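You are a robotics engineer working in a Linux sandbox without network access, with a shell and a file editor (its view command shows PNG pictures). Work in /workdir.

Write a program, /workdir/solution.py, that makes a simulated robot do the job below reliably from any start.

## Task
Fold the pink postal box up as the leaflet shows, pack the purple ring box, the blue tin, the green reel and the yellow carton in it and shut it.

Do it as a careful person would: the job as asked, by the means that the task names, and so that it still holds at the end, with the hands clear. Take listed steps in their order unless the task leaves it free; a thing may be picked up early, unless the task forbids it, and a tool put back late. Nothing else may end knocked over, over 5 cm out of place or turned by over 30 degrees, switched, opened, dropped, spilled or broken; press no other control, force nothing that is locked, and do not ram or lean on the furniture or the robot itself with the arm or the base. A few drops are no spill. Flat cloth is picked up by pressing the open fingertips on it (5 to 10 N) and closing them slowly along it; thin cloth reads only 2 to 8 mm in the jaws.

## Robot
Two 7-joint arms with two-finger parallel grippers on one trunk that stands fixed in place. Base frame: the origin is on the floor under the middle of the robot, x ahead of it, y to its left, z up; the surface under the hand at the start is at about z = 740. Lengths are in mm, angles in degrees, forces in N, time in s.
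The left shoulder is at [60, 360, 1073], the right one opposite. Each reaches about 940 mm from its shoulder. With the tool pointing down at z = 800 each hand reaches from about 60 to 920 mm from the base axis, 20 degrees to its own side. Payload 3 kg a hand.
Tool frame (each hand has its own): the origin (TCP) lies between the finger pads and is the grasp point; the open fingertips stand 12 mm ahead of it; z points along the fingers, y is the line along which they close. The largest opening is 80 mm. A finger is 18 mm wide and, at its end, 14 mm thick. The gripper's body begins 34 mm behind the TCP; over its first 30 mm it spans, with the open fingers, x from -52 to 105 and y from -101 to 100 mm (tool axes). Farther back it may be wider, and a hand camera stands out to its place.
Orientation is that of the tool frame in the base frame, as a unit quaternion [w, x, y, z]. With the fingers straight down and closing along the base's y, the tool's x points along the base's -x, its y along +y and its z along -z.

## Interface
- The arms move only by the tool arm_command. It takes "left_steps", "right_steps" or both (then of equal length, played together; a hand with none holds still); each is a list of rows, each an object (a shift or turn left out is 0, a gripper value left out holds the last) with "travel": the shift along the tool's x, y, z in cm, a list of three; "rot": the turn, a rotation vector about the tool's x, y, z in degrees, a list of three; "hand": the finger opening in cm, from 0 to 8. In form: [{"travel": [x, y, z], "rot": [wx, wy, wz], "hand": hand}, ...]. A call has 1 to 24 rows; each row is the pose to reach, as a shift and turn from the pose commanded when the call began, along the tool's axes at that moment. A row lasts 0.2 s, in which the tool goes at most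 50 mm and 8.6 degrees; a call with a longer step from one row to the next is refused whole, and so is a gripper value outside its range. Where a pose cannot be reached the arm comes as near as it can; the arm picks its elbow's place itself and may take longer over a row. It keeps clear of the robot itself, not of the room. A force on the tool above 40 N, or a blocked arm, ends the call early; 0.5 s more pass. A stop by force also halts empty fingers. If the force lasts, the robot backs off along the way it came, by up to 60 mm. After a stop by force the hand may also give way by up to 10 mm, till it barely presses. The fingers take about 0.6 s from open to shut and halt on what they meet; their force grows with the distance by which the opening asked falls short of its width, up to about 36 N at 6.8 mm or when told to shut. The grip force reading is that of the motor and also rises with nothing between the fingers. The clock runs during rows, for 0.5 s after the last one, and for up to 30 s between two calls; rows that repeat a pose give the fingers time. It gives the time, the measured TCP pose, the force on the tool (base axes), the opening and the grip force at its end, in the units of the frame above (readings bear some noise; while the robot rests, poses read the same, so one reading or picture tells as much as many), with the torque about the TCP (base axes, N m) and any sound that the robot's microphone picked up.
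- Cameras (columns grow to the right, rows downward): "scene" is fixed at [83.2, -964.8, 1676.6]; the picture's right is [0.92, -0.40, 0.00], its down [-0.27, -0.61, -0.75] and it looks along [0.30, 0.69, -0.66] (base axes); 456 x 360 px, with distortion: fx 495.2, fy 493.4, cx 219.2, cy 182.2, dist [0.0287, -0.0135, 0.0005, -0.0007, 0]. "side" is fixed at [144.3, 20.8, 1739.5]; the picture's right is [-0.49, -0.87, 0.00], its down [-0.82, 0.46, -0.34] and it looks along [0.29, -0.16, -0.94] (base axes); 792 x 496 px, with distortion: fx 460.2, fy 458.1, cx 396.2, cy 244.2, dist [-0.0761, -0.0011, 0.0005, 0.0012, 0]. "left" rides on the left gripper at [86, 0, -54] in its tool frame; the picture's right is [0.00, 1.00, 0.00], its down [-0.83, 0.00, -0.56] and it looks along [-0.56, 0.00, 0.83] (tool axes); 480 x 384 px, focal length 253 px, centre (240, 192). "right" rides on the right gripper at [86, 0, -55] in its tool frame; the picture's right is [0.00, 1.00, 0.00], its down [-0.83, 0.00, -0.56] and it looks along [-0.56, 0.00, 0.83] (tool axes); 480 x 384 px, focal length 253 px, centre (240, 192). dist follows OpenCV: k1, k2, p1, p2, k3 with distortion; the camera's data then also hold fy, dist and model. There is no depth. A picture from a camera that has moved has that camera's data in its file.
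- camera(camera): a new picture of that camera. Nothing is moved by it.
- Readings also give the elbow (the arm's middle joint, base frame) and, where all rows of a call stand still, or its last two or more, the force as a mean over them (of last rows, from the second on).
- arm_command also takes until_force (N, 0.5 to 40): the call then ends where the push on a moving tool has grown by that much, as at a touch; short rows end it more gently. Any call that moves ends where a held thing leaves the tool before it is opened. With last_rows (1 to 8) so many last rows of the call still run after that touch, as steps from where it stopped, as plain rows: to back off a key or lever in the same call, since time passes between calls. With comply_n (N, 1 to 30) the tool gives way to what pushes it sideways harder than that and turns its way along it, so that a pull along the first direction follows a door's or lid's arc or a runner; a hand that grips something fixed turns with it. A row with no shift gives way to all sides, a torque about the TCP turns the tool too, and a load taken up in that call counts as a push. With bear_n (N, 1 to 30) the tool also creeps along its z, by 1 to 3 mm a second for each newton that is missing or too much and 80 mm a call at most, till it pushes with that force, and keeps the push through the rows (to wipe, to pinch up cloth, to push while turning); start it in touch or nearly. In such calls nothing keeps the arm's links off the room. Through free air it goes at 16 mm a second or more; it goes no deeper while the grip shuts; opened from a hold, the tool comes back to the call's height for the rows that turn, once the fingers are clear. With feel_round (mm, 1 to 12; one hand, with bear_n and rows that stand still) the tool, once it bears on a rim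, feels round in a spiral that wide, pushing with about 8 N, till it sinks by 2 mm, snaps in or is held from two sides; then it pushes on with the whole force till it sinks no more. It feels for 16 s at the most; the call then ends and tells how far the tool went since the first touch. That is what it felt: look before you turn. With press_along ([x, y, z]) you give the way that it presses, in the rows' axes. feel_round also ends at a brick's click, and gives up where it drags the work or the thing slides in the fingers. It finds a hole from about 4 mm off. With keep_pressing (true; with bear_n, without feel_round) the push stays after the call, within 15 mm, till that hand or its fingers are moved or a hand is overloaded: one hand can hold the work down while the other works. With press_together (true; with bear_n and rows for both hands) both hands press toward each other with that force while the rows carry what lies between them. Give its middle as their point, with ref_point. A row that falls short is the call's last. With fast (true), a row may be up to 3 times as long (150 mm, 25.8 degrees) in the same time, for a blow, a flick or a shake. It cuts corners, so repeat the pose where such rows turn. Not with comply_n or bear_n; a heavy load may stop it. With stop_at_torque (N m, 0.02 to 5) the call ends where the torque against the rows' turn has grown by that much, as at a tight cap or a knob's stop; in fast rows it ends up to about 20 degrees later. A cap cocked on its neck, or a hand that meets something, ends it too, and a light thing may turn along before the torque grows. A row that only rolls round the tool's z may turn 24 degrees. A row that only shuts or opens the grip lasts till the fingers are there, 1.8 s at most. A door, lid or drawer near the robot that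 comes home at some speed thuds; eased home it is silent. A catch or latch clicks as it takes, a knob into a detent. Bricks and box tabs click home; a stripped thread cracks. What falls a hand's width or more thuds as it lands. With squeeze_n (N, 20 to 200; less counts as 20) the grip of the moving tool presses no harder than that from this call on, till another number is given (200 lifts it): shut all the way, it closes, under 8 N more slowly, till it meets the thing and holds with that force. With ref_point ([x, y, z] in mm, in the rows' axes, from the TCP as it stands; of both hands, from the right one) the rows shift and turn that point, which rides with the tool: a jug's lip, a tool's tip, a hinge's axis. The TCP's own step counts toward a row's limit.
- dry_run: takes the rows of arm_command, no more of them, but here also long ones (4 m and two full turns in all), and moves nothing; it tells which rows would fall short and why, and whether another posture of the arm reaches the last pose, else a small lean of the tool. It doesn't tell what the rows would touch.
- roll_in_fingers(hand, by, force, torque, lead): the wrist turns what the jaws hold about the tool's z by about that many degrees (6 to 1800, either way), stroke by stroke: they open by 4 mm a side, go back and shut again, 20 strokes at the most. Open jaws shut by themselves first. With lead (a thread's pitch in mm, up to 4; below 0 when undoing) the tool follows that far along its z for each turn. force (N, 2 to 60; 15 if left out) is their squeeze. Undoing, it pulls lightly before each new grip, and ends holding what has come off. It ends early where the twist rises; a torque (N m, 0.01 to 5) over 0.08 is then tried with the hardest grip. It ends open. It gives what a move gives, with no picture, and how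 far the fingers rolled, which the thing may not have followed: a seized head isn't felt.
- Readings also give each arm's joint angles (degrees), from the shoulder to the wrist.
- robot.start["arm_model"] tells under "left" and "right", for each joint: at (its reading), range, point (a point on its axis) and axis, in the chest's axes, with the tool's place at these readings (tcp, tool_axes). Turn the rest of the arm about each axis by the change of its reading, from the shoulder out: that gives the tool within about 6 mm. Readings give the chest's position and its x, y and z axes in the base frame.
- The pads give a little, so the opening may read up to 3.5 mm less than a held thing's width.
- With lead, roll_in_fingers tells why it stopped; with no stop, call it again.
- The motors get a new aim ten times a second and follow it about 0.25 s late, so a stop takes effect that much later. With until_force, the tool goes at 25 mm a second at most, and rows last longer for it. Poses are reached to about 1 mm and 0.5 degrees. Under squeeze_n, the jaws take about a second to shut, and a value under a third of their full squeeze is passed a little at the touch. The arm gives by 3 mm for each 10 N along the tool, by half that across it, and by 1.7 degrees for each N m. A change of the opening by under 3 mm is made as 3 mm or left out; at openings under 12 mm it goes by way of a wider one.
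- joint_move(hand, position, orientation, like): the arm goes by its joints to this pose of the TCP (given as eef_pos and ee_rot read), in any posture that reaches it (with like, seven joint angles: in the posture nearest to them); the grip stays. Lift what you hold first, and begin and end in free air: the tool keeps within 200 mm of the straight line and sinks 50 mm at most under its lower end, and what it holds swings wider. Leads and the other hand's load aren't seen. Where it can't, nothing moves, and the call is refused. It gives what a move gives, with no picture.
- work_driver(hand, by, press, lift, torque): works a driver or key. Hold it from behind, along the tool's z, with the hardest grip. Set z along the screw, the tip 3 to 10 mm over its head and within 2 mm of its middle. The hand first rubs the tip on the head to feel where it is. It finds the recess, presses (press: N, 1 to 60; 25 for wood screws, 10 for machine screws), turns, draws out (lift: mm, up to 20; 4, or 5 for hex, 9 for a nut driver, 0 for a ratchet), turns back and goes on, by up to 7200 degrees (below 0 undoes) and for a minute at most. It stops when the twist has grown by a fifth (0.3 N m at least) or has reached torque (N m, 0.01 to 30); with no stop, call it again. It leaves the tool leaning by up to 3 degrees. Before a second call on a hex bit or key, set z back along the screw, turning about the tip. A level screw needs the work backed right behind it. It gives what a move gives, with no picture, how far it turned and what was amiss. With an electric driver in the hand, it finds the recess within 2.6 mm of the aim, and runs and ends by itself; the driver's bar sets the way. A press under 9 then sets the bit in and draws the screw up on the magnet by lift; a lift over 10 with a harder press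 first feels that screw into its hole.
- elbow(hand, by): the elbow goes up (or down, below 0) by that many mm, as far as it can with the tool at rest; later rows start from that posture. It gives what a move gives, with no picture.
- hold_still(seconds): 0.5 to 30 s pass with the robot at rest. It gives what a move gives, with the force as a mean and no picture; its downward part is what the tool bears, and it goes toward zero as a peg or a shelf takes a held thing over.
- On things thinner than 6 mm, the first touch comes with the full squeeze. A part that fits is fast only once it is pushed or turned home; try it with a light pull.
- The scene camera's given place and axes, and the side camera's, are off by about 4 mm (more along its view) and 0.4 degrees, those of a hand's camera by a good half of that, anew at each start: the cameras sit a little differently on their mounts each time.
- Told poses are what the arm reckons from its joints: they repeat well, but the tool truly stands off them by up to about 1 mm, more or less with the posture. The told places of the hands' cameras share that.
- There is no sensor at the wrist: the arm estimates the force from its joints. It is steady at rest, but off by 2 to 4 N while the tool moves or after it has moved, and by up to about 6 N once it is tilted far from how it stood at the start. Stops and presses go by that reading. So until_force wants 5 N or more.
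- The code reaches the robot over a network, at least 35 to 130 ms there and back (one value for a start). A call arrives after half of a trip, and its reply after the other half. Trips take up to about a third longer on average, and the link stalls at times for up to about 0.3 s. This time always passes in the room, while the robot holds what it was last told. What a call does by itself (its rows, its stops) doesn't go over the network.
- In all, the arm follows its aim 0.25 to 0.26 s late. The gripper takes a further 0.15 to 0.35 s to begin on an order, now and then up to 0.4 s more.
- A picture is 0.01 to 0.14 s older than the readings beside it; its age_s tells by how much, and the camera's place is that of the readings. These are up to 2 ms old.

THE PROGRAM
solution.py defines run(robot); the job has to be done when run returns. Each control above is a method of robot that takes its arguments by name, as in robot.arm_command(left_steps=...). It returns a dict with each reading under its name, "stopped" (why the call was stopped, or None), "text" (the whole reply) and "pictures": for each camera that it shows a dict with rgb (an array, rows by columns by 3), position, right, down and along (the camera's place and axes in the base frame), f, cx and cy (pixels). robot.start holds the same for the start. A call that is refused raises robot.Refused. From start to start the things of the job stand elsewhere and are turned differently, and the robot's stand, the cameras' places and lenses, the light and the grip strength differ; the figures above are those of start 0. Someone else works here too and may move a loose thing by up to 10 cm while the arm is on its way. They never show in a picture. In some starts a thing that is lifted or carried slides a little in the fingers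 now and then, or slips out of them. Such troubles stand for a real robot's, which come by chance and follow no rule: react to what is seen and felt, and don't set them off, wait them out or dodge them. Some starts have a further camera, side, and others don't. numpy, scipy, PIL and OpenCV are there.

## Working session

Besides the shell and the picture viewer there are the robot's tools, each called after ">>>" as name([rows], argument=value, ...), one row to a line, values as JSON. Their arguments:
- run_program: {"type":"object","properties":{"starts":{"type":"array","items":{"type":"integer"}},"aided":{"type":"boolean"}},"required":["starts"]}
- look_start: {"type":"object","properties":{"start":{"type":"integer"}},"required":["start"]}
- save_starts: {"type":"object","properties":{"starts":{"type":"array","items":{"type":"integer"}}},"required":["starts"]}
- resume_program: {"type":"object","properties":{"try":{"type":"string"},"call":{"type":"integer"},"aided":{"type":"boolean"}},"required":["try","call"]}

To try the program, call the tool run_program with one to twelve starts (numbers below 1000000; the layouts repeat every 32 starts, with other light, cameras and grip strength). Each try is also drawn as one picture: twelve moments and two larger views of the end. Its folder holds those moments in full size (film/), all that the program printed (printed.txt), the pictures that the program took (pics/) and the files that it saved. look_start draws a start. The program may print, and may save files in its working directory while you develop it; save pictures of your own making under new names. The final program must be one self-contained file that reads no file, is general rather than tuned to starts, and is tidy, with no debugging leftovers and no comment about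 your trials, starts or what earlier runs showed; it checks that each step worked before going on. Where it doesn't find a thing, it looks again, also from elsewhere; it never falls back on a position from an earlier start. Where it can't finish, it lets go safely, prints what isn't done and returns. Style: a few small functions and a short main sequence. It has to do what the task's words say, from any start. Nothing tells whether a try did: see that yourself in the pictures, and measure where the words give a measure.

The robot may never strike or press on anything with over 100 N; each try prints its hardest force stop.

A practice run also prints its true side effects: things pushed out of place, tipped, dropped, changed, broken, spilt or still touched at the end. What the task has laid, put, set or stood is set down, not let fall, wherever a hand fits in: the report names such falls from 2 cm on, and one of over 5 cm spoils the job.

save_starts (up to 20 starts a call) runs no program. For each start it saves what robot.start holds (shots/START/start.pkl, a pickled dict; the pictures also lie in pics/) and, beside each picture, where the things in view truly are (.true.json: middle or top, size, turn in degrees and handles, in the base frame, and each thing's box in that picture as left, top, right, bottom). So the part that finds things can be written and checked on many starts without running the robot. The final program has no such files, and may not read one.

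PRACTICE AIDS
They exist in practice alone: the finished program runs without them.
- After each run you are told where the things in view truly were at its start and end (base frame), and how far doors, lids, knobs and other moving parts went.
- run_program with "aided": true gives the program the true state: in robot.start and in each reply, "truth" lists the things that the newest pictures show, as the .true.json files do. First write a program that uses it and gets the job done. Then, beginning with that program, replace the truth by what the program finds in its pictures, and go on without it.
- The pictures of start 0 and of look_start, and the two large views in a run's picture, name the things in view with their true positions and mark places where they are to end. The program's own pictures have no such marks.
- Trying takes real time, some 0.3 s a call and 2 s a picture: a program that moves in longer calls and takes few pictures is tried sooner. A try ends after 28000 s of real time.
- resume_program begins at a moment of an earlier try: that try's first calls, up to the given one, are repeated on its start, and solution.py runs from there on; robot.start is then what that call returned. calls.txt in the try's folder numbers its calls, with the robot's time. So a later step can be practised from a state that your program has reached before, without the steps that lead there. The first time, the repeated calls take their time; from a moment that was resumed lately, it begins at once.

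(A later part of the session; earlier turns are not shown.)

```bash
cd /workdir; cat src/t_aided.py; cat dev/mk2.sh; cat dev/last.sh; ls runs | tail -30
```

```text
np.set_printoptions(suppress=True,linewidth=200)
import pickle
T={}; LOG=[]
SHORT=lambda n:''.join(w[0] for w in n.split()) if ' ' in n else n
class Spy:
    def __init__(s,r): s.r=r; s.start=r.start; s.Refused=r.Refused; s.n=0
    def __getattr__(s,n):
        def f(**k):
            r=getattr(s.r,n)(**k); s.n+=1
            ex=[l for l in r['text'].split('\n') if l.strip() and not l.startswith(('time','left_','right_','chest','stops so','left joints','right joints','hardest'))] if n!='camera' else []
            if ex: print(' #%d'%s.n,' | '.join(ex)[:230])
            for t in r.get('truth') or []: T[t['name'].replace('pink postal box','').strip() or 'box']=dict(t,n=s.n)
            return r
        return f
def look_pose(frame,side,y=0):
    c=frame.at(0,y); return Frame(c[0]-50,c[1]-145*side).pose((0,0,245),180+70*side,-5,grip=80)
def look(arms,frame,tag,y=0,down=False):
    arms.travel(**{HAND[s]:look_pose(frame,s,y) for s in HAND}); n0=arms.robot.n
    for h in HAND.values(): arms.robot.camera(camera=h)
    N={k:t for k,t in T.items() if t['n']>n0}; LOG.append((tag,n0,N)); pickle.dump(LOG,open('looks.pkl','wb'))
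    P=[];Q=[]
    for n,q in (('box',(0,0)),('left side',(-96.5,0)),('right side',(96.5,0)),('front wall',(0,-66.5)),('back wall',(0,66.5))):
        if n in N: P.append(N[n].get('pivot',N[n]['centre'])); Q.append(q)
    tilt=N['box']['tilt']; P=np.array(P)[:,:2];Q=np.array(Q,float); Q[:,1]=66.5+(Q[:,1]-66.5)*np.cos(np.radians(tilt))
    p=P-P.mean(0); q=Q-Q.mean(0)
    yaw=np.degrees(np.arctan2((q[:,0]*p[:,1]-q[:,1]*p[:,0]).sum(),(p*q).sum()))
    c=P.mean(0)-turn(Z,yaw)[:2,:2]@Q.mean(0)
    A={SHORT(k):t['now'] for k,t in T.items() if 'now' in t}
    print('#%d'%arms.robot.n,tag,'t%d'%arms.reply['time'],np.round(c,1),round(yaw,1),tilt,' '.join('%s%d'%(k,round(v)) for k,v in sorted(A.items()) if abs(v-look.A.get(k,0))>1.5))
    look.A=A
    return Frame(*c,yaw),A,tilt
look.A={}
ITEMS={'purple ring box':(42,(-36,-23)),'blue tin':(45,(-36,25)),'green reel':(44,(36,24)),'yellow carton':(50,(36,-23))}
def fetch(arms,name,goal,floor,height,heading=None):
    for k in range(3):
        t=T[name]; c=t['centre']; side=-1 if c[1]>0 else 1; hand=HAND[side]
        h=180 if name in('blue tin','green reel') else 180+wrap(t['yaw']-180,90) if 'ring' in name else 180+wrap(t['yaw']+90-180,180)
        start=Frame(c[0],c[1],h)
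        arms.travel(**{HAND[-side]:aside(-side)}); arms.travel(**{hand:start.pose((0,0,110),0,grip=80)}); arms.robot.camera(camera=hand)
        if np.linalg.norm(np.subtract(T[name]['centre'],c))>3: print('moved',name,c,T[name]['centre']); continue
        try: return move_thing(arms,hand,start,goal,ITEMS[name][0],floor,height)
        except Trouble as e: print(name,e,arms.reply[hand+'_eef_pos'],c,T[name]['centre']); let_go(arms,hand,70)
def survey(arms):
    arms.travel(**{HAND[s]:Frame(540,-230*s).pose((0,0,320),180,-25,grip=80) for s in HAND})
    for h in HAND.values(): arms.robot.camera(camera=h)
    arms.robot.camera(camera='scene'); arms.robot.camera(camera='side')
    return Frame(*T['box']['centre'][:2],T['box']['yaw'])
def edge_of():
    x=T['box']['centre'][0]; y=T['box']['centre'][1]
    return {(536,4):300,(580,-26):400,(707,-173):450,(537,-146):350,(553,-151):400,(491,171):300,(584,134):400,(452,-53):300,(645,-126):450,(584,-102):400,(527,108):350}[(int(x),int(y))]
def whole(arms,first=0,f=None,edge=None):
    if first==0:
        f=survey(arms); edge=edge_of(); goal=Frame(edge+165,-20,-90)
        f,A,_=look(arms,f,'start',53)
        for name in ITEMS:
            c=T[name]['centre']
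            if abs(c[1]+20)<300:
                s=np.sign(c[1]+20); others=[T[n]['centre'][:2] for n in ITEMS if n!=name]
                spots=[(x,-20+s*y) for y in(330,400) for x in (edge+70,edge+170,edge+270)]
                cost=lambda p:min(110,min(np.hypot(p[0]-o[0],p[1]-o[1]) for o in others),np.hypot(*(f.at(0,53)[:2]-p))-170)-np.hypot(p[0]-c[0],p[1]-c[1])/100
                fetch(arms,name,Frame(*max(spots,key=cost),180),0,60); arms.robot.camera(camera='side')
        f,A,_=look(arms,f,'parked',53)
        slide_blank(arms,f,goal); f=goal
    f,A,tilt=look(arms,f,'ready',53)
    if first<=1:
        for s in HAND: lift_side(arms,f,s); f,A,_=look(arms,f,'lift side',40)
        crease_sides(arms,f); f,A,_=look(arms,f,'sides',40)
    if first<=2:
        for s in HAND: fold_ears(arms,f,s,(-1,1)); f,A,_=look(arms,f,'ears',40)
        square_sides(arms,f); f,A,_=look(arms,f,'square',40)
    if first<=3:
        arms.travel(right=aside(1)); held=pinch_side(arms,f,25,15,A['ls']); tip_forward(arms,f,held); roll_front(arms,f); print('tabs',press_tabs(arms,f))
        arms.travel(right=aside(1)); goal=Frame(np.clip(500,edge+75,edge+120),-20 if edge<420 else -50,-90); carry(arms,f,goal,held); let_go(arms,'left'); f,A,_=look(arms,goal,'front',40)
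    if first<=4:
        crease_back(arms,f); f,A,tilt=look(arms,f,'back',80)
    if first<=5:
        lift_flap(arms,f); f,A,tilt=look(arms,f,'lift flap',110)
        crease_flap(arms,f,150); f,A,tilt=look(arms,f,'flap',110)
        for s in HAND: lift_wing(arms,f,s); f,A,tilt=look(arms,f,'lift wing',110)
        crease_wings(arms,f,172); f,A,tilt=look(arms,f,'wings',110)
    if first<=6:
        stand_tray(arms,f,tilt); f,A,tilt=look(arms,f,'stood',40)
    if first<=7:
        for name,(w,slot) in ITEMS.items():
            fetch(arms,name,f.sub(*slot,270),3,SAFE); f,A,tilt=look(arms,f,name,40)
    if first<=8:
        arms.travel(right=aside(1)); held=pinch_side(arms,f,0,-20); goal=Frame(max(edge+115,500),-20,0); carry(arms,f,goal,held); let_go(arms,'left'); f,A,tilt=look(arms,goal,'turned',40)
    shut_lid(arms,f,A['bw']); f,A,tilt=look(arms,f,'shut',0)
    print([(SHORT(n),np.round((T[n]['centre']-f.origin)@f.R)) for n in ITEMS])
def say(arms,tag,f,names,hand='right'):
    r=arms.reply; print(tag,[round(T[n]['now']) for n in names if n in T],np.round((r[hand+'_eef_pos']-f.origin)@f.R),np.round(r[hand+'_force']@f.R),r[hand+'_opening'])
#!/bin/bash
cd /workdir; cat src/a_motion.py src/c_fold.py src/d_pack.py src/t_aided.py - > solution.py
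d=$(ls -d /workdir/runs/* | tail -1); cat $d/printed.txt
020_start22
021_start22
022_start22
023_start22
024_start22
025_start22
026_start22
027_start22
028_start22
029_start22
030_start22
031_start22
032_start22
033_start22
034_start22
035_start22
036_start22
037_start22
038_start22
039_start22
040_start22
041_start22
042_start22
043_start22
044_start22
045_start22
046_start21
046_start22
047_start22
048_start22
```

```bash
cd /workdir; cat runs/048_start22/printed.txt | cut -c1-260 | head -70; cat dev/exp.py
```

```text
rolled [51, 48, 58] [ 56. -62.  73.] [ 0. -2. -1.] 16.0
tabs False
#17 ready t304 [500.  -20.2] -90.0 0 fw46 iw58 lbe89 lfe88 ls80 rbe90 rfe91 rs80 wt48
#29 back t329 [503.9 -20.5] -90.3 37 bw37 fw42
 #30 left hand out of reach, approached as far as the arm can: row 9 (row 9: the arm would meet the other arm; short by 5.0 mm and 1.0 degrees)
#37 lift flap t347 [503.8 -20.7] -90.2 37 
#46 flap t367 [503.8 -20.5] -90.4 37 
#54 lift wing t388 [501.6 -22.9] -91.2 37 
#62 lift wing t409 [501.2 -22.7] -91.4 37 
#72 wings t429 [479.9 -36.6] -104.4 0 bw32
#82 stood t450 [480.6 -37.4] -104.2 0 
 #91 stopped in row 8 (left hand): the force on the tool changed by as much as was asked; the commanded pose now lies on the row's line, as far along as the tool got
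#96 purple ring box t477 [480.6 -37.4] -104.2 0 
#110 blue tin t505 [480.6 -37.4] -104.2 0 
green reel the thing is not in the fingers [670.4, -348.2, 849.5] [669.0, -350.0, 750.0] [669.0, -350.0, 750.0]
green reel the thing is not in the fingers [669.9, -348.7, 850.5] [669.0, -350.0, 750.0] [669.0, -350.0, 750.0]
green reel the thing is not in the fingers [669.9, -348.5, 849.9] [669.0, -350.0, 750.0] [669.0, -350.0, 750.0]
#137 green reel t556 [480.6 -37.4] -104.2 0 
yellow carton the thing is not in the fingers [471.0, -350.1, 851.2] [470.0, -351.0, 751.0] [470.0, -351.0, 751.0]
yellow carton the thing is not in the fingers [470.9, -350.3, 850.7] [470.0, -351.0, 751.0] [470.0, -351.0, 751.0]
yellow carton the thing is not in the fingers [471.2, -349.9, 851.0] [470.0, -351.0, 751.0] [470.0, -351.0, 751.0]
#164 yellow carton t608 [480.6 -37.4] -104.2 0 
#174 turned t630 [515.2 -19.7] 0.2 0 
#187 shut t661 [512.9 -68.9] -0.6 0 bw26
[('prb', array([-34., -25.,  18.])), ('bt', array([-32.,  23.,  14.])), ('gr', array([ 159., -279.,   10.])), ('yc', array([ -40., -283.,   11.]))]
np.set_printoptions(suppress=True,linewidth=200)
def truth(g):
    return {t['name'].replace('pink postal box','').strip() or 'box':t for t in (g.last.get('truth') or [])}
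def show(g,tag,cam=None):
    if cam:
        r=g.r.camera(camera=cam); g.last={**g.last,'truth':r.get('truth')}
    T=truth(g); L=g.last
    ab=lambda n:''.join(w[0] for w in n.split()) if ' ' in n else n
    print(tag,'t=%.1f'%L['time'],{ab(n):round(t['now']) for n,t in T.items() if 'now' in t and abs(t['now'])>.6 and (n in getattr(g,'only',[n]))},T.get('box',{}).get('centre'),T.get('box',{}).get('yaw'),T.get('box',{}).get('tilt'),
      'L',np.round(g.B.loc(L['left_eef_pos']),1),np.round(np.array(L['left_force'])@g.B.R,1),'R',np.round(g.B.loc(L['right_eef_pos']),1),np.round(np.array(L['right_force'])@g.B.R,1), [l for l in L['text'].split('\n') if 'sound' in l or 'heard' in l])
class Frame:
    def __init__(s,c,yaw): s.c=np.array(c,float); s.R=rot(Z,yaw); s.yaw=yaw
    def at(s,*p): return s.c+s.R@np.array(p,float).ravel()
    def loc(s,p): return (np.array(p)-s.c)@s.R
    def tip(s,p,turn,lean=0,roll=0,g=None,v=None):
        """fingertip middle at p; camera side (tool x) toward angle turn; hand leans toward its camera by lean"""
        R=s.R@rot(Z,turn-180)@DOWN@rot(Y,-lean)@rot(X,roll)
        return (s.at(p)-12*R[:,2],R,g,v)
def ang(g,n): 
    t=truth(g).get(n); return t and t['now']
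def pt(B,p,R,off,g=None,v=None):
    """tool pose with tool point off at box point p"""
    return (B.at(p)-R@np.array(off,float),R,g,v)
import time
HAND={-1:'left',1:'right'}
def reframe(g):
    T=truth(g); P=[];Q=[]
    for n,q in (('box',(0,0)),('left side',(-96.5,0)),('right side',(96.5,0)),('front wall',(0,-66.5)),('back wall',(0,66.5))):
        if n in T: P.append(T[n].get('pivot',T[n]['centre'])[:2]); Q.append(q)
    P=np.array(P);Q=np.array(Q); p=P-P.mean(0); q=Q-Q.mean(0)
    yaw=np.degrees(np.arctan2((q[:,0]*p[:,1]-q[:,1]*p[:,0]).sum(),(p*q).sum())) if len(P)>2 else T['box']['yaw']
    c=P.mean(0)-rot(Z,yaw)[:2,:2]@Q.mean(0)
    g.B=Frame([c[0],c[1],740],yaw); return g.B
def wait(g,s): g.last=g.r.hold_still(seconds=s)
def ori(B,turn,lean=0,roll=0): return B.tip((0,0,0),turn,lean,roll)[1]
def OUT(s): return 90-90*s
def lift_side(g,s):
    B=reframe(g); me,other=HAND[s],HAND[-s]
    H=lambda z,v=None:B.tip((-s*40,0,z),OUT(-s),25,g=80,v=v)
    off=(0,14*s,12); R=ori(B,270,0,3*s)
    g.move(**{me:[pt(B,(s*146,0,90),R,off,0)],other:[H(90)]})
    g.move(**{me:[pt(B,(s*146,0,20),R,off),pt(B,(s*146,0,5),R,off,v=8),pt(B,(s*146,0,-1),R,off,v=2)],other:[H(25),H(10,8),H(-4,3)]})
    way=[pt(B,(s*133.5,0,-1),R,off,v=3)]
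    for a in range(5,46,5):
        t=np.radians(a); way.append(pt(B,(s*(96.5+37*np.cos(t)),0,40*np.sin(t)),ori(B,270,0,s*(3+min(15,max(0,a-12)))),off,v=2))
    g.move(**{me:way}); show(g,'lifted')
    g.move(**{me:[pt(B,(s*150,0,28),way[-1][1],off,v=8),pt(B,(s*150,0,90),R,off)]})
    g.move(**{other:[H(90)]}); show(g,'off')
def squeeze_sides(g,top=134):
    B=reframe(g)
    def P(s,a,v=6):
        t=np.radians(a)
        if a<=90: p=(96.5+43*np.cos(t)+1.5*np.sin(t),0,min(43*np.sin(t)-6,30))
        else: p=(96.5+30*np.cos(t)+1.5*np.sin(t),0,1.5+30*np.sin(t)-1.5*np.cos(t))
        return pt(B,(s*p[0],0,p[2]),ori(B,OUT(s)),(-9,0,12),0,v)
    return P
def hull(open_=0):
    """corners of the two fingers in the tool frame"""
    return np.array([(x,sy*(open_/2+y),z) for x in(-9,9) for sy in(-1,1) for y,z in((14,12),(14+34*.268,-22))])
def ear_pose(B,sx,sy,e,side=82,extra=0,up=0,v=6,lean=15):
    s,t=np.radians(side),np.radians(e)
    h=np.array([sx*np.cos(s),0,np.sin(s)]); m=np.array([sx*np.sin(s),0,-np.cos(s)]); y=np.array([0,sy,0.])
    d=y*np.cos(t)-m*np.sin(t); n=m*np.cos(t)+y*np.sin(t)
    R=ori(B,OUT(sx),np.interp(e,(60,110),(lean,0)),-sx*sy*np.interp(e,(0,30,60,110),(4,12,12,0)))
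    Rl=B.R.T@R
    p=np.array([sx*96.5,sy*63.5,1.5])+d*np.interp(e,(90,155),(36,29))+h*10
    sup=max(-(hull()-[0,0,12])@Rl.T@n)
    p=p+n*(1.5+sup+extra)+[0,0,up]
    return pt(B,p,R,(0,0,12),0,v)
def fold_ears(g,sx,hx=72,top=157,hold=4):
    B=reframe(g); me,other=HAND[sx],HAND[-sx]
    H=lambda z,v=None:B.tip((-sx*hx,0,z),OUT(-sx),0,g=50,v=v)
    g.move(**{other:[H(90)],me:[ear_pose(B,sx,-1,0,extra=10,up=80,v=45)]})
    g.move(**{other:[H(15,20),H(6,5),H(-4,2)]})
    for sy in(-1,1):
        P=lambda e,**k:ear_pose(B,sx,sy,e,**k)
        g.move(**{me:[P(0,extra=10,up=70,v=45),P(0,extra=10,v=20)]+[P(a,v=9) for a in np.linspace(0,top,14)]}); show(g,'ear')
        wait(g,hold)
        g.move(**{me:[P(e,v=14) for e in np.linspace(top,80,5)]+[P(80,extra=3,up=60,v=30)]})
    g.move(**{other:[H(90,20)]}); show(g,'ears done')
def dry(g,**ways):
    r=g.r.dry_run(**{h+'_steps':g.rows(h,[w[:3] for w in way]) for h,way in ways.items()}); print('DRY',r['text'][:700])
def chain(angles,lengths,y0=-66.5,s=-1):
    y,z,d=y0,1.5,0
    for a,l in zip(angles,lengths):
        d+=a; y+=s*l*np.cos(np.radians(d)); z+=l*np.sin(np.radians(d))
    return y,z,d
def about(wp,c,axis,deg,g=None,v=None):
    Q=rot(axis,deg); return (c+Q@(wp[0]-c),Q@wp[1],g,v)
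def front_way(B,x=56,w=44):
    off=(0,-(w/2+14),12); R=ori(B,0); way=[]
    for a,t in ((14,1),(22,3),(32,6),(45,11),(60,19),(75,23),(90,27),(90,35),(90,45)):
        d=a+2*t
        y,z,_=chain((a,t,t),(43.5,6.5,np.interp(d,(105,150,180),(44.5,44.5,54))))
        back=np.radians(max(d,105)); n=np.radians(d)
        y+=14*np.cos(back)-1.5*np.sin(n); z-=14*np.sin(back)+1.5*np.cos(n)
        way.append(pt(B,(x,y,z),R,off,w,6))
    return way
def fr(g,tag,h='right'):
    T=truth(g); a=[T[n]['now'] if n in T else np.nan for n in('front wall','wall top','inner wall','left front ear','right front ear')]
    y,z,d=chain(a[:3],(43.5,6.5,44.5)); L=g.last
    print(tag,np.round(a,1),'tab %.1f %.1f'%(y,z),np.round(g.B.loc(L[h+'_eef_pos'])[1:],1),np.round(np.array(L[h+'_force'])@g.B.R,0)[1:],L[h+'_opening'],L[h+'_gripper_force'],L.get('sound',''))
def sub(B,x,y,a): return Frame(B.at(x,y,0),B.yaw+a)
def lift(g,me,F,L,cam):
    """friction lift of the panel that lies along +x of F"""
    s=-cam; off=(0,14*s,12); R=ori(F,90*cam,0,3*s)
    g.move(**{me:[pt(F,(L+6.5,0,20),R,off,0),pt(F,(L+6.5,0,5),R,off,v=8),pt(F,(L+6.5,0,-1),R,off,v=2)]})
    way=[pt(F,(L-6,0,-1),R,off,v=3)]
    for a in range(5,46,5):
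        t=np.radians(a); way.append(pt(F,((L-6)*np.cos(t),0,(L-3)*np.sin(t)),ori(F,90*cam,0,s*(3+min(15,max(0,a-12)))),off,v=2))
    g.move(**{me:way}); show(g,'lifted')
    g.move(**{me:[pt(F,(L+10,0,26),way[-1][1],off,v=8),pt(F,(L+10,0,70),R,off)]}); show(g,'off')
def lidframe(g):
    T=truth(g); n='left lid wing' if 'left lid wing' in T else 'right lid wing'
    p=np.array(T['back wall']['pivot']); a=np.array(T['back wall']['axis']); yaw=np.degrees(np.arctan2(a[1],a[0]))
    c=p-rot(Z,yaw)@[0,66.5,0]; g.B=Frame([c[0],c[1],740],yaw); print('frame',c,yaw); return g.B
def sweep_point(a,L,r):
    t=np.radians(a)
    if a<=90: return np.array([(L-4)*np.cos(t)+1.5*np.sin(t),0,min(L*np.sin(t)-8,r)])
    return np.array([r*np.cos(t)+1.5*np.sin(t),0,1.5+r*np.sin(t)-1.5*np.cos(t)])
LID=['back wall','lid','lid flap','left lid wing','right lid wing']
def do_flap(g,B,first=True):
    H=lambda z,v=None:B.tip((-55,180,z),180,15,g=50,v=v)
    F=sub(B,50,233,90)
    g.move(left=[H(90)],right=[B.tip((50,290,90),0,g=0)])
    g.move(left=[H(20,20),H(8,5),H(-4,2)]); show(g,'held')
    if first: lift(g,'right',F,35,-1)
    R=ori(F,270); w=60
    P=lambda p,v=6:pt(F,p,R,(0,-w/2,12),w,v)
    g.move(right=[P((45,0,70),30),P((45,0,15),15),P((45,0,4),4)])
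    for aa in ((15,),(25,35),(45,60),(75,90,110,130,150),(165,175,180)):
        g.move(right=[P(np.maximum(sweep_point(a,35,22),(-99,0,4))) for a in aa]); show(g,'flap')
    wait(g,3); show(g,'held')
    g.move(right=[P(sweep_point(a,35,22),10) for a in (160,130,100,85)]+[P((10,0,80),20)]); show(g,'flap off')
    g.move(left=[H(90,20)]); show(g,'end')
def do_wings(g,B,top=180,y=183,first=True):
    for s in((1,-1) if first else ()):
        H=lambda z,v=None:B.tip((-s*40,y,z),OUT(-s),5,g=40,v=v)
        F=sub(B,s*92,y,OUT(s)); me,other=HAND[s],HAND[-s]
        g.move(**{other:[H(90)],me:[F.tip((57,0,90),90*s,g=0)]})
        g.move(**{other:[H(20,20),H(8,5),H(-4,2)]}); show(g,'held')
        lift(g,me,F,36,s); g.move(**{other:[H(90,20)]})
    Fs={s:sub(B,s*92,y,OUT(s)) for s in(1,-1)}
    P=lambda s,p,lean=0,v=6:pt(Fs[s],p,ori(Fs[s],0,lean),(-9,0,12),0,v)
    both=lambda f:g.move(**{HAND[s]:f(s) for s in(1,-1)})
    both(lambda s:[P(s,(46,0,90),v=40),P(s,(46,0,15),v=20),P(s,(46,0,1.5),v=4)])
    for aa in ((15,),(25,35),(45,60),(75,90,110,130,150),(165,175,top)):
        both(lambda s:[P(s,np.maximum(sweep_point(a,36,24),(-99,0,1.5)),np.interp(a,(90,150),(0,10))) for a in aa]); show(g,'wings')
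    wait(g,3); show(g,'held')
    both(lambda s:[P(s,sweep_point(a,36,24),5,10) for a in (160,130,100,85)]+[P(s,(10,0,90),0,20)]); show(g,'off')
def lid_point(a,r=98):
    t=np.radians(a)
    if a<=90: return np.array([66.5+164*np.cos(t)+1.5*np.sin(t),166*np.sin(t)-22])
    return np.array([66.5+r*np.cos(t)+1.5*np.sin(t),45+r*np.sin(t)-1.5*np.cos(t)])
def crease_flap(g,B,top):
    H=lambda z,v=None:B.tip((-58,160,z),180,6,g=20,v=v)
    F=sub(B,55,233,90); R=ori(F,270); w=50
    P=lambda p,v=6:pt(F,p,R,(0,-w/2,12),w,v)
    g.move(left=[H(90)],right=[P((45,0,70),30)])
    g.move(left=[H(20,20),H(8,5),H(-4,2)],right=[P((45,0,15),15),P((45,0,4),4)])
    g.move(right=[P(np.maximum(sweep_point(a,35,22),(-99,0,4))) for a in [15,25,35,45,60,75]+list(np.linspace(90,top,4))]); wait(g,2); show(g,'flap')
    g.move(right=[P(sweep_point(a,35,22),10) for a in np.linspace(top,50,4)]+[P((35,0,80),20)])
    g.move(left=[H(90,20)])
def crease_wings(g,B,top,y=183):
    Fs={s:sub(B,s*92,y,OUT(s)) for s in(1,-1)}
    P=lambda s,p,lean=0,v=6:pt(Fs[s],p,ori(Fs[s],0,lean),(-9,0,12),0,v)
    both=lambda f:g.move(**{HAND[s]:f(s) for s in(1,-1)})
    both(lambda s:[P(s,(46,0,90),v=40),P(s,(46,0,15),v=20),P(s,(46,0,1.5),v=4)])
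    both(lambda s:[P(s,np.maximum(sweep_point(a,36,24),(-99,0,1.5)),np.interp(a,(90,150),(0,10))) for a in [15,25,35,45,60,75]+list(np.linspace(90,top,4))]); wait(g,2); show(g,'wings')
    both(lambda s:[P(s,sweep_point(a,36,24),5,10) for a in np.linspace(top,45,4)]+[P(s,(36,0,90),0,20)]); show(g,'off')
def rock_turn(g,B):
    G=lambda d,w,v=None:(lambda q:(q[0]-d*q[1][:,2],q[1],w,v))(B.tip((-96.5,0,20),90,-20))
    c=B.at(0,66.5,1.5); ax=B.R@[-1,0,0]; a0=ang(g,'back wall')
    g.move(left=[B.tip((-130,150,170),180),about(G(60,0),c,ax,a0,g=24),about(G(0,0),c,ax,a0,g=24,v=15)],right=[B.tip((250,0,150),0)])
    g.move(left=[about(G(0,0),c,ax,a0,g=0)]*4)
    g.move(left=[about(G(0,0),c,ax,a,v=10) for a in np.linspace(a0,0,6)])
    K=lambda B,z,w,v=None:B.tip((-96.5,0,z),90,-20,g=w,v=v)
    g.move(left=[K(Frame(B.c+(np.array([560,-23,740])-B.c)*k,B.yaw*(1-k)),20.5,0,20) for k in np.linspace(0,1,12)])
    B=g.B=Frame((560,-23,740),0)
    g.move(left=[K(B,20,24)]*4+[K(B,80,24,20)]); show(g,'turned','scene')
def raise_lid(g,B):
    H=lambda z,v=None:pt(B,(0,-65,z),ori(B,270,38),(9,0,12),0,v)
    P=lambda yz,lean=0,v=12:pt(B,(0,*yz),ori(B,90,lean),(-9,0,12),0,v)
    g.move(right=[H(80)],left=[P((0,170),0,40),P((222,170),20,40),P((222,75),20,25)])
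    g.move(right=[H(54,8),H(43,2)])
    g.move(left=[P(lid_point(a,80),np.interp(a,(50,90),(20,15))) for a in (36,45,55,65,75,90,105,120,135,145)]); show(g,'145','scene')
def cup(B,lam,w=70,v=6,back=0,down=0):
    """rear finger on the back wall, front finger on the lid that stands lam above level"""
    Rc=np.array([68.+back,36-down]); l=np.radians(lam); n=np.array([np.sin(l),np.cos(l)])
    k=(1.5+n@(np.array([66.5,45])-[68,36]))/w; rho=lam+np.degrees(np.arcsin(k))
    return pt(B,(0,*Rc),ori(B,180,0,-rho) if ori(B,180,0,-rho)[1,2]<0 else ori(B,180,0,rho),(0,w/2,12),w,v)
def flap_point(lam,f,r):
    l=np.radians(lam); d=np.radians(180-lam+f)
    return np.array([66.5-123.5*np.cos(l)+r*np.cos(d)+1.5*np.sin(d),45+123.5*np.sin(l)+r*np.sin(d)-1.5*np.cos(d)])
def raise2(g,B,w=70):
    H=lambda z,v=None:pt(B,(0,-65,z),ori(B,270,38),(9,0,12),0,v)
    sg=1 if ori(B,180,0,20)[1,2]<0 else -1
    P=lambda yz,rho,v=12:pt(B,(0,*yz),ori(B,180,0,sg*rho),(0,-w/2-14,12),w,v)
    g.move(right=[H(80)],left=[P((0,190),0,40),P((222,190),25,40),P((222,75),25,25)])
    g.move(right=[H(54,8),H(43,2)])
    g.move(left=[P(lid_point(a,85),r) for a,r in ((36,28),(45,28),(55,28),(65,28),(75,28),(90,30),(105,34),(120,38),(135,42))]); show(g,'135','scene')
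    g.move(left=[cup(B,35,back=3),cup(B,28,back=1)]); show(g,'cup','scene')
def pack(g,B,me,name,slot):
    g.last={**g.last,'truth':g.r.camera(camera='scene').get('truth')}
    t=truth(g).get(name) or g.known[name]; c=np.array(t['centre']); yaw=t['yaw']
    if 'tin' in name or 'reel' in name: turn=180
    elif 'ring' in name: turn=(yaw-135)%90+135
    else: turn=(yaw+90-90)%180+90
    F=Frame([c[0],c[1],740],0)
    g.move(**{me:[F.tip((0,0,175),turn,g=70)]})
    g.move(**{me:[F.tip((0,0,5),turn,v=25)]})
    g.move(**{me:[F.tip((0,0,5),turn,g=0)]*5},opts={'squeeze_n':20}); w=g.last[me+'_opening']; print(name,w,g.last[me+'_gripper_force'])
    g.move(**{me:[F.tip((0,0,175),turn,v=30),B.tip((*slot,175),270,v=30),B.tip((*slot,20),270,v=20),B.tip((*slot,8),270,v=4)]})
    g.move(**{me:[B.tip((*slot,8),270,g=w+10)]*3+[B.tip((*slot,175),270,v=25)]}); show(g,'put')
```

```bash
cd /workdir; for r in 021 022 023 024 025 026 027; do echo == $r; sed -n '/^def run/,$p' runs/${r}_start22/solution.py; cut -c1-200 runs/${r}_start22/printed.txt | tail -32; done
```

```text
== 021
def run(robot):
    g=Rig(robot); g.B=Frame((585,-24,740),-88); show(g,'s','side'); B=g.B=Frame((584,-23.5,740),-88)
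    p,R=g.cmd['left']
    g.move(left=[(p,R,12),(p,R,12),(p,R,0),(p,R,0)]); B=reframe(g); show(g,'regrip')
    way=front_way(B); p,R,w,_=way[0]; a=B.R[:,1]
    g.move(right=[(p-10*a+70*Z,R,w),(p-10*a,R,w,20)])
    for wp in way:
        g.move(right=[wp]); show(g,'w')
    show(g,'top','scene'); show(g,'top','side')
    for z,w,y in ((38,44,-56),(30,44,-56),(22,30,-54),(18,20,-59),(15,12,-62),(15,4,-63.25)):
        g.move(right=[B.tip((56,y,z),0,g=w,v=4)]*2); show(g,'in'); print(g.last['right_opening'],g.last['right_gripper_force'])
    g.move(right=[B.tip((56,-63,15),0,g=30)]*3+[B.tip((56,-63,120),0,g=30)]); show(g,'end','side'); g.pic('right')
s t=154.0 {'ls': 90, 'lbe': 90, 'lfe': 79, 'bw': 2, 'fw': 14, 'wt': 1, 'rbe': 89, 'iw': 1} [584.0, -23.0, 744.0] -88.0 2 L [-97.6  33.6  27.8] [-0.1 -1.9  2.9] R [202.7  -0.8 212. ] [-0.4  0.3 -1.7] [
regrip t=155.8 {'ls': 90, 'lbe': 90, 'lfe': 79, 'fw': 13, 'rbe': 89, 'wt': 1, 'iw': 1} [582.0, -23.0, 742.0] -89.0 0 L [-96.7  34.7  26.9] [ 0.2 -1.6  0.7] R [203.3   4.3 211.9] [-0.6  0.4 -1.7] []
w t=159.7 {'ls': 90, 'lbe': 90, 'iw': 1, 'wt': 1, 'lfe': 79, 'fw': 13, 'rfe': 89} [582.0, -23.0, 742.0] -89.0 0 L [-96.7  34.7  27. ] [ 0.4 -1.5  0.8] R [  56.6 -197.5   23.4] [ 1.  -2.4 -1.2] []
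w t=160.9 {'ls': 90, 'lbe': 90, 'iw': 1, 'wt': 1, 'lfe': 80, 'fw': 16, 'rfe': 89} [583.0, -23.0, 742.0] -88.0 0 L [-96.7  34.9  27.1] [ 0.4 -0.9  0.8] R [  57.1 -192.6   38.9] [-0.8 -2.  -1.7] []
w t=162.4 {'ls': 89, 'lbe': 90, 'iw': 5, 'wt': 6, 'lfe': 80, 'fw': 24, 'rfe': 89} [584.0, -23.0, 742.0] -88.0 0 L [-97.5  36.   27.5] [-1.   1.5  0.8] R [  57.4 -182.4   57. ] [ 1.9 -4.1 -1.4] []
w t=164.0 {'ls': 90, 'lbe': 90, 'iw': 10, 'wt': 12, 'lfe': 85, 'rfe': 89, 'fw': 35} [587.0, -22.0, 742.0] -87.0 0 L [-99.2  37.2  27. ] [-3.2  3.9  0.7] R [  57.4 -161.2   77.4] [ 2.6 -7.3  3.8] []
w t=166.1 {'ls': 90, 'lbe': 90, 'iw': 13, 'wt': 36, 'rfe': 89, 'fw': 47, 'lfe': 87, 'rs': 79} [586.0, -23.0, 742.0] -87.0 0 L [-98.3  36.2  26.8] [-2.1  2.6  0.7] R [  56.2 -125.    89.8] [ 1.5 -2.9  
w t=167.7 {'ls': 90, 'lbe': 90, 'iw': 13, 'wt': 47, 'rfe': 89, 'fw': 60, 'lfe': 88, 'rs': 79} [586.0, -23.0, 742.0] -87.0 0 L [-98.1  36.   26.8] [-1.7  2.1  0.9] R [ 55.9 -98.3  91. ] [ 1.1 -2.6  3.3
w t=169.2 {'ls': 90, 'lbe': 90, 'rfe': 89, 'iw': 12, 'wt': 55, 'fw': 77, 'lfe': 89, 'rs': 79} [584.0, -24.0, 742.0] -88.0 0 L [-96.8  35.3  26.8] [-0.3 -0.1  0. ] R [ 56.  -75.1  84.2] [ 0.2 -2.5  2.3
w t=170.2 {'ls': 90, 'lbe': 90, 'rfe': 93, 'iw': 11, 'wt': 60, 'fw': 83, 'rs': 79, 'lfe': 89} [584.0, -24.0, 742.0] -88.0 0 L [-96.8  35.2  26.7] [-0.9 -1.  -0.2] R [ 55.6 -66.2  78. ] [-2.  -0.7  2.8
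w t=171.5 {'ls': 90, 'lbe': 90, 'rfe': 106, 'wt': 68, 'iw': 12, 'fw': 91, 'rs': 83, 'lfe': 90, 'rbe': 89} [584.0, -24.0, 742.0] -88.0 0 L [-96.7  35.1  26.7] [-0.4 -0.5  0. ] R [ 55.4 -56.5  66.1] [-2
top t=171.5 {'ls': 90, 'lbe': 90, 'rfe': 106, 'wt': 68, 'iw': 12, 'fw': 91, 'rs': 83, 'lfe': 90, 'rbe': 89} [584.0, -24.0, 742.0] -88.0 0 L [-96.7  35.1  26.7] [-0.4 -0.5  0. ] R [ 55.4 -56.5  66.1] [
top t=171.5 {'ls': 90, 'lbe': 90, 'rfe': 106, 'wt': 69, 'iw': 12, 'fw': 91, 'rs': 84, 'lfe': 90, 'rbe': 89} [584.0, -24.0, 742.0] -88.0 0 L [-96.7  35.1  26.7] [-0.4 -0.5  0. ] R [ 55.4 -56.5  66.1] [
in t=173.4 {'ls': 90, 'rfe': 106, 'lbe': 90, 'wt': 88, 'iw': 11, 'fw': 91, 'rs': 91, 'lfe': 90, 'rbe': 89} [584.0, -24.0, 742.0] -88.0 0 L [-96.8  35.3  26.7] [-0.5 -0.1  2.9] R [ 55.5 -55.5  53.7] [ 
43.9 0.1
OFF right 9.3
in t=174.7 {'rfe': 105, 'ls': 90, 'lbe': 90, 'wt': 90, 'iw': 14, 'fw': 91, 'rs': 92, 'lfe': 92, 'rbe': 89} [584.0, -24.0, 741.0] -88.0 0 L [-96.9  35.2  26.7] [0.2 0.5 1.2] R [ 54.9 -55.1  51.2] [ 1.4
43.7 0.1
in t=176.5 {'rfe': 92, 'ls': 90, 'lbe': 90, 'iw': 47, 'fw': 90, 'wt': 97, 'rs': 90, 'lfe': 91, 'rbe': 89} [582.0, -24.0, 742.0] -89.0 0 L [-96.4  34.7  26.7] [ 2.7 -2.1  1.4] R [ 56.4 -53.7  28. ] [-2
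29.9 1.2
in t=177.7 {'rfe': 90, 'ls': 90, 'lbe': 90, 'iw': 62, 'fw': 89, 'wt': 96, 'rs': 90, 'lfe': 90, 'rbe': 89} [582.0, -23.0, 742.0] -89.0 0 L [-96.9  34.9  26.7] [ 1.5 -1.8  1.2] R [ 56.6 -57.8  25.9] [-0
21.9 17.6
in t=179.9 {'rfe': 91, 'ls': 90, 'lbe': 90, 'iw': 91, 'fw': 91, 'wt': 76, 'rs': 88, 'lfe': 90, 'rbe': 89} [582.0, -23.0, 742.0] -89.0 0 L [-96.9  34.8  26.7] [ 0.5 -1.9  1.3] R [ 56.6 -59.8  26.1] [ 0
16.2 24.9
in t=181.4 {'rfe': 90, 'ls': 90, 'lbe': 90, 'iw': 109, 'fw': 90, 'wt': 72, 'rs': 88, 'lfe': 90, 'rbe': 89} [583.0, -23.0, 742.0] -88.0 0 L [-97.1  35.3  26.8] [-0.2  0.6  0.4] R [ 56.4 -62.6  25.8] [-
9.4 28.9
OFF right 9.3
end t=184.2 {'ls': 90, 'lbe': 90, 'wt': 70, 'rfe': 90, 'lfe': 90, 'iw': 108, 'fw': 90, 'rs': 88} [583.0, -24.0, 742.0] -88.0 0 L [-96.8  35.1  26.8] [ 0.2 -2.4 -0.7] R [ 57.5 -63.4 122.8] [-0.2 -1.4 -
== 022
def run(robot):
    g=Rig(robot); B=g.B=Frame((583,-24,740),-88)
    g.move(right=[B.tip((50,-60,70),0,g=0),B.tip((50,-60,55),0,v=10)])
    for z in (50,47,44,41,38):
        g.move(right=[B.tip((50,-60,z),0,v=2)]); show(g,'z%d'%z)
    g.move(right=[B.tip((50,-60,70),0,v=10)]); show(g,'up')
    p,R=g.cmd['left']; g.move(left=[(p,R,40),(p,R,40),(p+150*Z-60*B.R[:,0],R)])
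    p,R=cam_pose(B.at(20,-50,20),B.R@np.array([-.1,-.6,-.8]),230,B.R[:,0]); g.move(right=[(p,R)]); g.pic('right'); show(g,'end')
z50 t=186.8 {'ls': 90, 'lbe': 90, 'rfe': 87, 'iw': 63, 'wt': 52, 'fw': 60, 'rs': 85, 'lfe': 88, 'rbe': 89} [583.0, -24.0, 742.0] -88.0 0 L [-96.9  35.4  26.7] [-0.8 -2.3 -0.4] R [ 49.2 -59.2  62.4] [ 
z47 t=187.9 {'ls': 90, 'lbe': 90, 'rfe': 86, 'iw': 65, 'wt': 53, 'fw': 59, 'rs': 88, 'lfe': 88, 'rbe': 89} [583.0, -24.0, 742.0] -88.0 0 L [-96.9  35.4  26.6] [-0.8 -2.2 -0.5] R [ 49.4 -59.1  59.9] [ 
z44 t=188.9 {'ls': 90, 'lbe': 90, 'rfe': 87, 'iw': 67, 'wt': 54, 'fw': 59, 'rs': 89, 'lfe': 88, 'rbe': 89} [583.0, -24.0, 742.0] -88.0 0 L [-96.8  35.2  26.6] [-0.6 -2.8 -0.4] R [ 49.6 -58.9  58.2] [-
z41 t=189.9 {'ls': 90, 'lbe': 90, 'rfe': 88, 'iw': 67, 'wt': 56, 'fw': 59, 'rs': 90, 'lfe': 88, 'rbe': 89} [583.0, -24.0, 742.0] -88.0 0 L [-96.8  35.2  26.6] [-0.2 -2.8 -0.6] R [ 49.3 -58.8  57.6] [ 
z38 t=191.0 {'ls': 90, 'lbe': 90, 'rfe': 88, 'iw': 67, 'wt': 56, 'fw': 60, 'rs': 90, 'lfe': 88, 'rbe': 89} [583.0, -24.0, 742.0] -88.0 0 L [-96.8  35.2  26.6] [ 0.  -2.  -0.3] R [ 49.3 -58.7  57.5] [ 
up t=192.4 {'ls': 90, 'lbe': 90, 'rfe': 87, 'iw': 61, 'wt': 52, 'fw': 51, 'rs': 82, 'lfe': 87, 'rbe': 89} [583.0, -24.0, 742.0] -88.0 0 L [-96.9  35.5  26.6] [-1.3 -2.  -0.3] R [ 50.  -59.2  81.9] [ 1
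end t=197.5 {'iw': 61, 'rs': 81, 'rbe': 89, 'rfe': 87, 'wt': 52, 'fw': 51, 'ls': 82, 'lbe': 90, 'lfe': 82} [583.0, -24.0, 742.0] -88.0 0 L [-157.8   35.5  176.7] [-2.9 -1.9  0.9] R [ 34.7   0.4 152.5]
== 023
def run(robot):
    g=Rig(robot); B=g.B=Frame((584,-24,740),-88); print([k for k in g.last])
    for a in (0,15,30,45,55,62,68,74,80,85,90):
        t=np.radians(a); r=np.interp(a,(0,60,90),(35,33,31))
        yi=-60+r*np.cos(t)+1.5*np.sin(t); z=45-r*np.sin(t)+1.5*np.cos(t); yo=np.interp(a,(0,30),(-73,-68))
        g.move(right=[B.tip((56,(yi+yo)/2,z),0,g=yi-yo,v=3)]*2); fr(g,a)
    for w in (6,):
        g.move(right=[B.tip((56,-63.25,14),0,g=w)]*3); fr(g,w)
    for z in (11,8,5):
        g.move(right=[B.tip((56,-63.25,z),0,v=2)]); fr(g,'z%d'%z)
    for w in (9,12,15):
        g.move(right=[B.tip((56,-63.25,8),0,g=w)]*3); fr(g,w)
    wait(g,3); fr(g,'w')
['stopped', 'text', 'time', 'left_eef_pos', 'left_ee_rot', 'left_force', 'left_wrist_torque', 'left_opening', 'left_gripper_force', 'left_joint angles', 'left_elbow', 'right_eef_pos', 'right_ee_rot', 
0 [ 90.7  80.6  10.9  92.4 105.7] tab -15.1 44.3 [-50.3  58.1] [-4.  1.] 47.9 0.0 
15 [ 90.7  91.   11.2  90.1 104.1] tab -16.1 34.9 [-49.   50.6] [-3.  7.] 43.7 0.0 
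30 [ 90.4  88.9  19.3  89.8 102.5] tab -17.5 30.9 [-48.6  47.6] [-6. 17.] 38.2 2.8 
45 [90.5 96.5 36.5 90.  92.9] tab -27.4 13.6 [-51.9  34.7] [-2.  5.] 32.5 1.4 
55 [90.4 97.9 48.7 89.9 91.6] tab -35.5 6.7 [-54.7  30.4] [-1.  6.] 26.2 6.2 
STOPPED stopped in row 2 (right hand): the held thing left the tool; the commanded pose is now the measured one
62 [90.5 97.8 52.6 89.9 90.8] tab -38.0 5.2 [-55.6  29.8] [-2.  1.] 24.1 4.4 
STOPPED stopped in row 2 (right hand): the held thing left the tool; the commanded pose is now the measured one
68 [90.3 97.7 57.3 89.7 89.7] tab -41.2 3.7 [-56.7  29.5] [-2. -0.] 21.6 6.4 
74 [89.7 96.4 59.9 89.6 89.6] tab -42.2 3.7 [-57.5  29.6] [-1.  5.] 20.7 17.8 
80 [89.6 91.1 67.7 89.6 89.6] tab -43.9 3.5 [-58.8  29.7] [1. 6.] 19.2 24.9 
85 [89.8 85.2 76.4 89.6 89.8] tab -46.0 3.4 [-59.9  29.9] [1. 6.] 17.7 39.2 
90 [89.6 83.4 79.4 89.6 89.7] tab -46.9 3.4 [-60.8  29.9] [4. 5.] 17.0 36.2 
6 [89.7 82.3 81.1 89.6 89.8] tab -47.4 3.3 [-61.   29.9] [2. 8.] 16.8 34.9 
z11 [90.  80.8 83.1 89.6 90.1] tab -47.7 3.3 [-60.9  30. ] [-1. 14.] 16.5 33.5 
z8 [90.1 79.9 84.3 89.7 90.3] tab -48.0 3.3 [-60.9  30. ] [-1. 21.] 16.3 33.5 
z5 [90.3 78.9 85.6 89.8 90.5] tab -48.2 3.3 [-60.9  30. ] [-3. 28.] 16.2 32.9 
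9 [90.2 77.9 87.3 89.7 90.5] tab -48.8 3.3 [-61.1  29.9] [-2. 22.] 15.8 31.6 
STOPPED stopped in row 2 (right hand): the held thing left the tool; the commanded pose is now the measured one
12 [ 89.6  70.1 107.9  89.6  89.6] tab -58.8 2.8 [-62.  30.] [-1. -1.] 12.2 0.1 
15 [ 89.7  70.1 107.9  89.6  89.6] tab -58.8 2.8 [-62.8  20.2] [-1.  0.] 15.1 0.0 
w [ 89.6  70.1 107.4  89.6  89.6] tab -58.5 2.8 [-62.8  20.4] [-1.  0.] 15.1 0.0 
== 024
def run(robot):
    g=Rig(robot); B=g.B=Frame((585,-23,740),-88)
    p,R=g.cmd['left']; g.move(left=[(p,R,40),(p,R,40),(p+90*Z-30*B.R[:,0],R,0)]); fr(g,'a')
    p,R=cam_pose(B.at(-54,-58,3),B.R@np.array([.25,-.75,-.7]),135,B.R[:,0])
    H=lambda z,v=None:B.tip((-70,-60,z),180,10,g=0,v=v)
    g.move(left=[H(90),H(56,10)]); fr(g,'b','left'); g.pic('left')
    for z in (49,46,43,40,38):
        g.move(left=[H(z,2)]); fr(g,'z%d'%z,'left')
    g.move(right=[B.tip((56,-63.25,10),0,g=8)]*3); fr(g,'r')
    g.move(right=[B.tip((56,-63.25,10),0,g=20)]*3); fr(g,'r')
    g.move(left=[H(120)],right=[B.tip((56,-63.25,120),0,g=20)]); wait(g,5); fr(g,'end'); g.pic('left')
a [ 89.7  70.1 107.9  89.6  89.6] tab -58.8 2.8 [-62.8  29.9] [-0. -1.] 12.2 0.1 
b [ 89.7  70.1 107.9  89.6  89.6] tab -58.8 2.8 [-59.6  67.8] [-2. -1.] 0.0 32.4 
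z49 [ 89.7  70.1 107.9  89.6  89.6] tab -58.8 2.8 [-59.2  61.7] [-3.  3.] 0.0 32.3 
z46 [ 89.7  70.1 107.7  89.6  89.6] tab -58.7 2.8 [-59.1  61.4] [-5.  9.] 0.0 32.5 
z43 [ 89.9  70.2 107.6  89.7  89.8] tab -58.7 2.7 [-59.   61.2] [-7. 16.] 0.0 32.7 
z40 [ 90.   70.2 107.5  89.8  89.9] tab -58.6 2.7 [-58.9  61.2] [-8. 23.] 0.0 32.7 
z38 [ 90.5  69.6 108.   90.4  90.5] tab -58.5 2.7 [-58.5  61.2] [-9. 28.] 0.0 32.6 
r [ 90.6  68.9 108.7  90.4  90.6] tab -58.6 2.8 [-63.1  25.7] [-5.  8.] 10.0 19.3 
r [ 90.6  69.3 108.3  90.4  90.6] tab -58.5 2.8 [-63.2  25.4] [-1. -2.] 20.1 0.1 
end [ 89.6  70.3 107.3  89.5  89.5] tab -58.5 2.8 [-64.1 132.4] [-1.  0.] 20.1 0.1 
== 025
def run(robot):
    g=Rig(robot); B=g.B=Frame((585,-11,740),-89)
    g.move(right=[B.tip((250,0,200),0,g=80)],left=[B.tip((-250,0,200),180,g=80)])
    for at,al,d in (((-54,-58,3),(0,-.6,-.8),135),((-54,-58,3),(.4,-.5,-.8),135),((-90,-62,40),(.6,0,-.8),120)):
        p,R=cam_pose(B.at(at),B.R@np.array(al,float),d,B.R@np.array((1,0,0) if al[1] else (0,-1,0.)))
        print(B.loc(p)); g.move(left=[(p,R)]); g.pic('left')
    fr(g,'end')
[-54.         -65.62782012  60.88653374]
[-70.29071355 -72.26392035  57.22349728]
[-138.70686203  -62.           36.88552213]
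STOPPED stopped in row 4 (left hand): the force on the tool passed its limit at 42 N (the readings are from after the stop); the commanded pose is now the measured one
end [ 89.6  70.2 107.1  89.5  89.6] tab -58.3 2.8 [  1.  211.4] [-2. -3.] 80.1 0.0 
== 026
def run(robot):
    g=Rig(robot); B=g.B=Frame((585,-23,740),-88); fr(g,'0')
    def go(z,w,y=-63.25,n=4):
        g.move(right=[B.tip((56,y,z),0,g=w,v=4)]*n); fr(g,'%s %s'%(z,w))
    go(18,12); go(18,12); go(6,12); go(6,9); go(6,0); go(3,0); go(6,15); go(24,15); go(24,0); go(18,0); go(24,15)
    print(g.last['text'][-600:])
0 [90.2 77.9 87.3 89.7 90.5] tab -48.8 3.3 [-62.1  29.7] [-2. 22.] 15.8 31.4 
18 12 [90.6 76.3 89.4 90.  90.8] tab -49.2 3.2 [-61.9  29.6] [-1. 20.] 16.0 26.2 
18 12 [90.6 75.6 90.7 90.  90.8] tab -49.6 3.2 [-62.   29.5] [-1. 17.] 15.6 24.5 
STOPPED stopped in row 4 (right hand): the force on the tool passed its limit at 44 N (the readings are from after the stop); the commanded pose is now the measured one
6 12 [89.8 72.4 98.  89.6 90.5] tab -52.9 3.1 [-62.2  28.8] [-2. -0.] 13.8 16.7 
STOPPED stopped in row 5 (right hand): the held thing left the tool; the commanded pose is now the measured one
6 9 [ 90.   70.7 109.5  89.6  89.6] tab -60.5 2.6 [-62.3  28.2] [-2. -1.] 9.2 41.8 
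6 0 [ 90.3  70.6 109.5  89.7  89.7] tab -60.4 2.6 [-62.   28.2] [-7. 22.] 9.2 41.6 
3 0 [ 90.5  70.6 109.5  89.9  89.9] tab -60.4 2.6 [-61.8  28.1] [-10.  29.] 9.2 41.8 
6 15 [ 89.5  75.  103.7  89.6  89.6] tab -59.2 2.3 [-62.4  18.2] [-1. -1.] 15.1 0.0 
24 15 [ 89.5  76.1 102.6  89.6  89.6] tab -59.2 2.1 [-62.8  35.9] [-2. -1.] 15.1 0.1 
24 0 [ 89.7  76.7 103.7  89.6  89.6] tab -60.5 2.0 [-62.9  35.9] [-3. -2.] 9.4 41.8 
18 0 [ 90.2  76.2 104.1  89.7  89.8] tab -60.4 2.0 [-62.5  35.8] [-6. 12.] 9.4 41.8 
24 15 [ 89.5  76.6 102.1  89.6  89.5] tab -59.2 2.1 [-62.5  35.5] [-2. -2.] 15.5 0.0 
.7, -34.4, 36.4, -129.2]
left_elbow: [336.9, 323.9, 1242.0]
right_eef_pos: [524.5, -81.3, 775.5]
right_ee_rot: [0.001, 0.717, -0.697, -0.001]
right_force: [-2.1, 0.0, -1.8]
right_mean force: [-2.18, 0.04, -1.82]
right_wrist_torque: [-0.15, -0.26, 0.0]
right_opening: 15.5
right_gripper_force: 0.0
right_joint angles: [21.4, 30.5, 8.4, 127.0, -10.5, 23.3, -53.4]
right_elbow: [270.0, -265.0, 1304.0]
right joints allow a turn about the tool's z of: [210.0, -190.0]
chest position: [-0.2, 0.1, 1073.0]
chest axes: [[1.0, 0.0, 0.0], [0.0, 1.0, 0.0], [0.0, 0.0, 1.0]]
stops so far: 1, the hardest at 44 N
== 027
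def run(robot):
    g=Rig(robot); B=g.B=Frame((585,-23,740),-88); fr(g,'0')
    g.move(right=[B.tip((56,-63,60),0,g=15,v=6)]); fr(g,'up')
    g.move(right=[B.tip((56,-63,60),0,g=0,v=6)]*4); fr(g,'shut')
    for y in (-61,):
        g.move(right=[B.tip((56,y,50),0,g=0,v=4)])
        for z in (47,45,43,41,39,37):
            g.move(right=[B.tip((56,y,z),0,g=0,v=2)]*2); fr(g,'%s %s'%(y,z))
        g.move(right=[B.tip((56,y,55),0,g=0,v=4)]); fr(g,'off')
    g.move(right=[B.tip((0,-61,55),0,g=0,v=20)])
    print(g.last['text'][-300:])
    g.move(right=[B.tip((56,-61,120),0,g=0,v=20)])
    g.move(right=[cam_pose(B.at(40,-60,10),B.R@np.array([-.2,-.8,-.6]),170,B.R@np.array([1,0,0]))]); g.pic('right')
0 [ 89.5  76.6 102.1  89.6  89.5] tab -59.2 2.1 [-62.4  35.4] [-2. -2.] 15.5 0.1 
up [ 89.5  77.1 101.7  89.6  89.5] tab -59.2 2.0 [-63.8  72.3] [-2. -1.] 15.5 0.0 
shut [ 89.5  77.4 101.4  89.6  89.5] tab -59.2 2.0 [-63.7  72.3] [-2. -1.] 0.0 29.4 
-61 47 [ 89.5  77.6 101.2  89.6  89.5] tab -59.2 2.0 [-61.4  60. ] [-2. -0.] 0.0 29.4 
NOTE ['heard: click, click']
-61 45 [89.4 80.5 98.4 89.6 89.5] tab -59.2 1.7 [-61.5  59.1] [-3.  2.] 0.0 29.6 
-61 43 [89.7 80.5 98.4 89.6 89.9] tab -59.2 1.6 [-61.2  58.9] [-3.  5.] 0.0 29.4 
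-61 41 [90.5 80.5 98.4 89.9 90.8] tab -59.2 1.5 [-60.3  58.6] [-3.  9.] 0.0 29.0 
-61 39 [90.6 82.3 96.6 90.1 90.9] tab -59.2 1.3 [-60.1  58.4] [-4. 13.] 0.0 29.3 
-61 37 [90.7 86.  93.  90.1 90.9] tab -59.2 0.9 [-59.9  58.1] [-6. 18.] 0.0 30.2 
off [89.3 86.4 92.6 89.5 89.5] tab -59.2 1.0 [-61.1  67.3] [ 0. -2.] 0.0 29.5 
es: [24.2, 29.0, 10.4, 122.7, -9.6, 28.3, -48.3]
right_elbow: [258.0, -254.9, 1310.0]
right joints allow a turn about the tool's z of: [60.0, -20.0]
chest position: [-0.1, -0.1, 1073.1]
chest axes: [[1.0, 0.0, 0.0001], [0.0, 1.0, 0.0001], [-0.0001, -0.0001, 1.0]]
stops so far: 1, the hardest at 44 N
```

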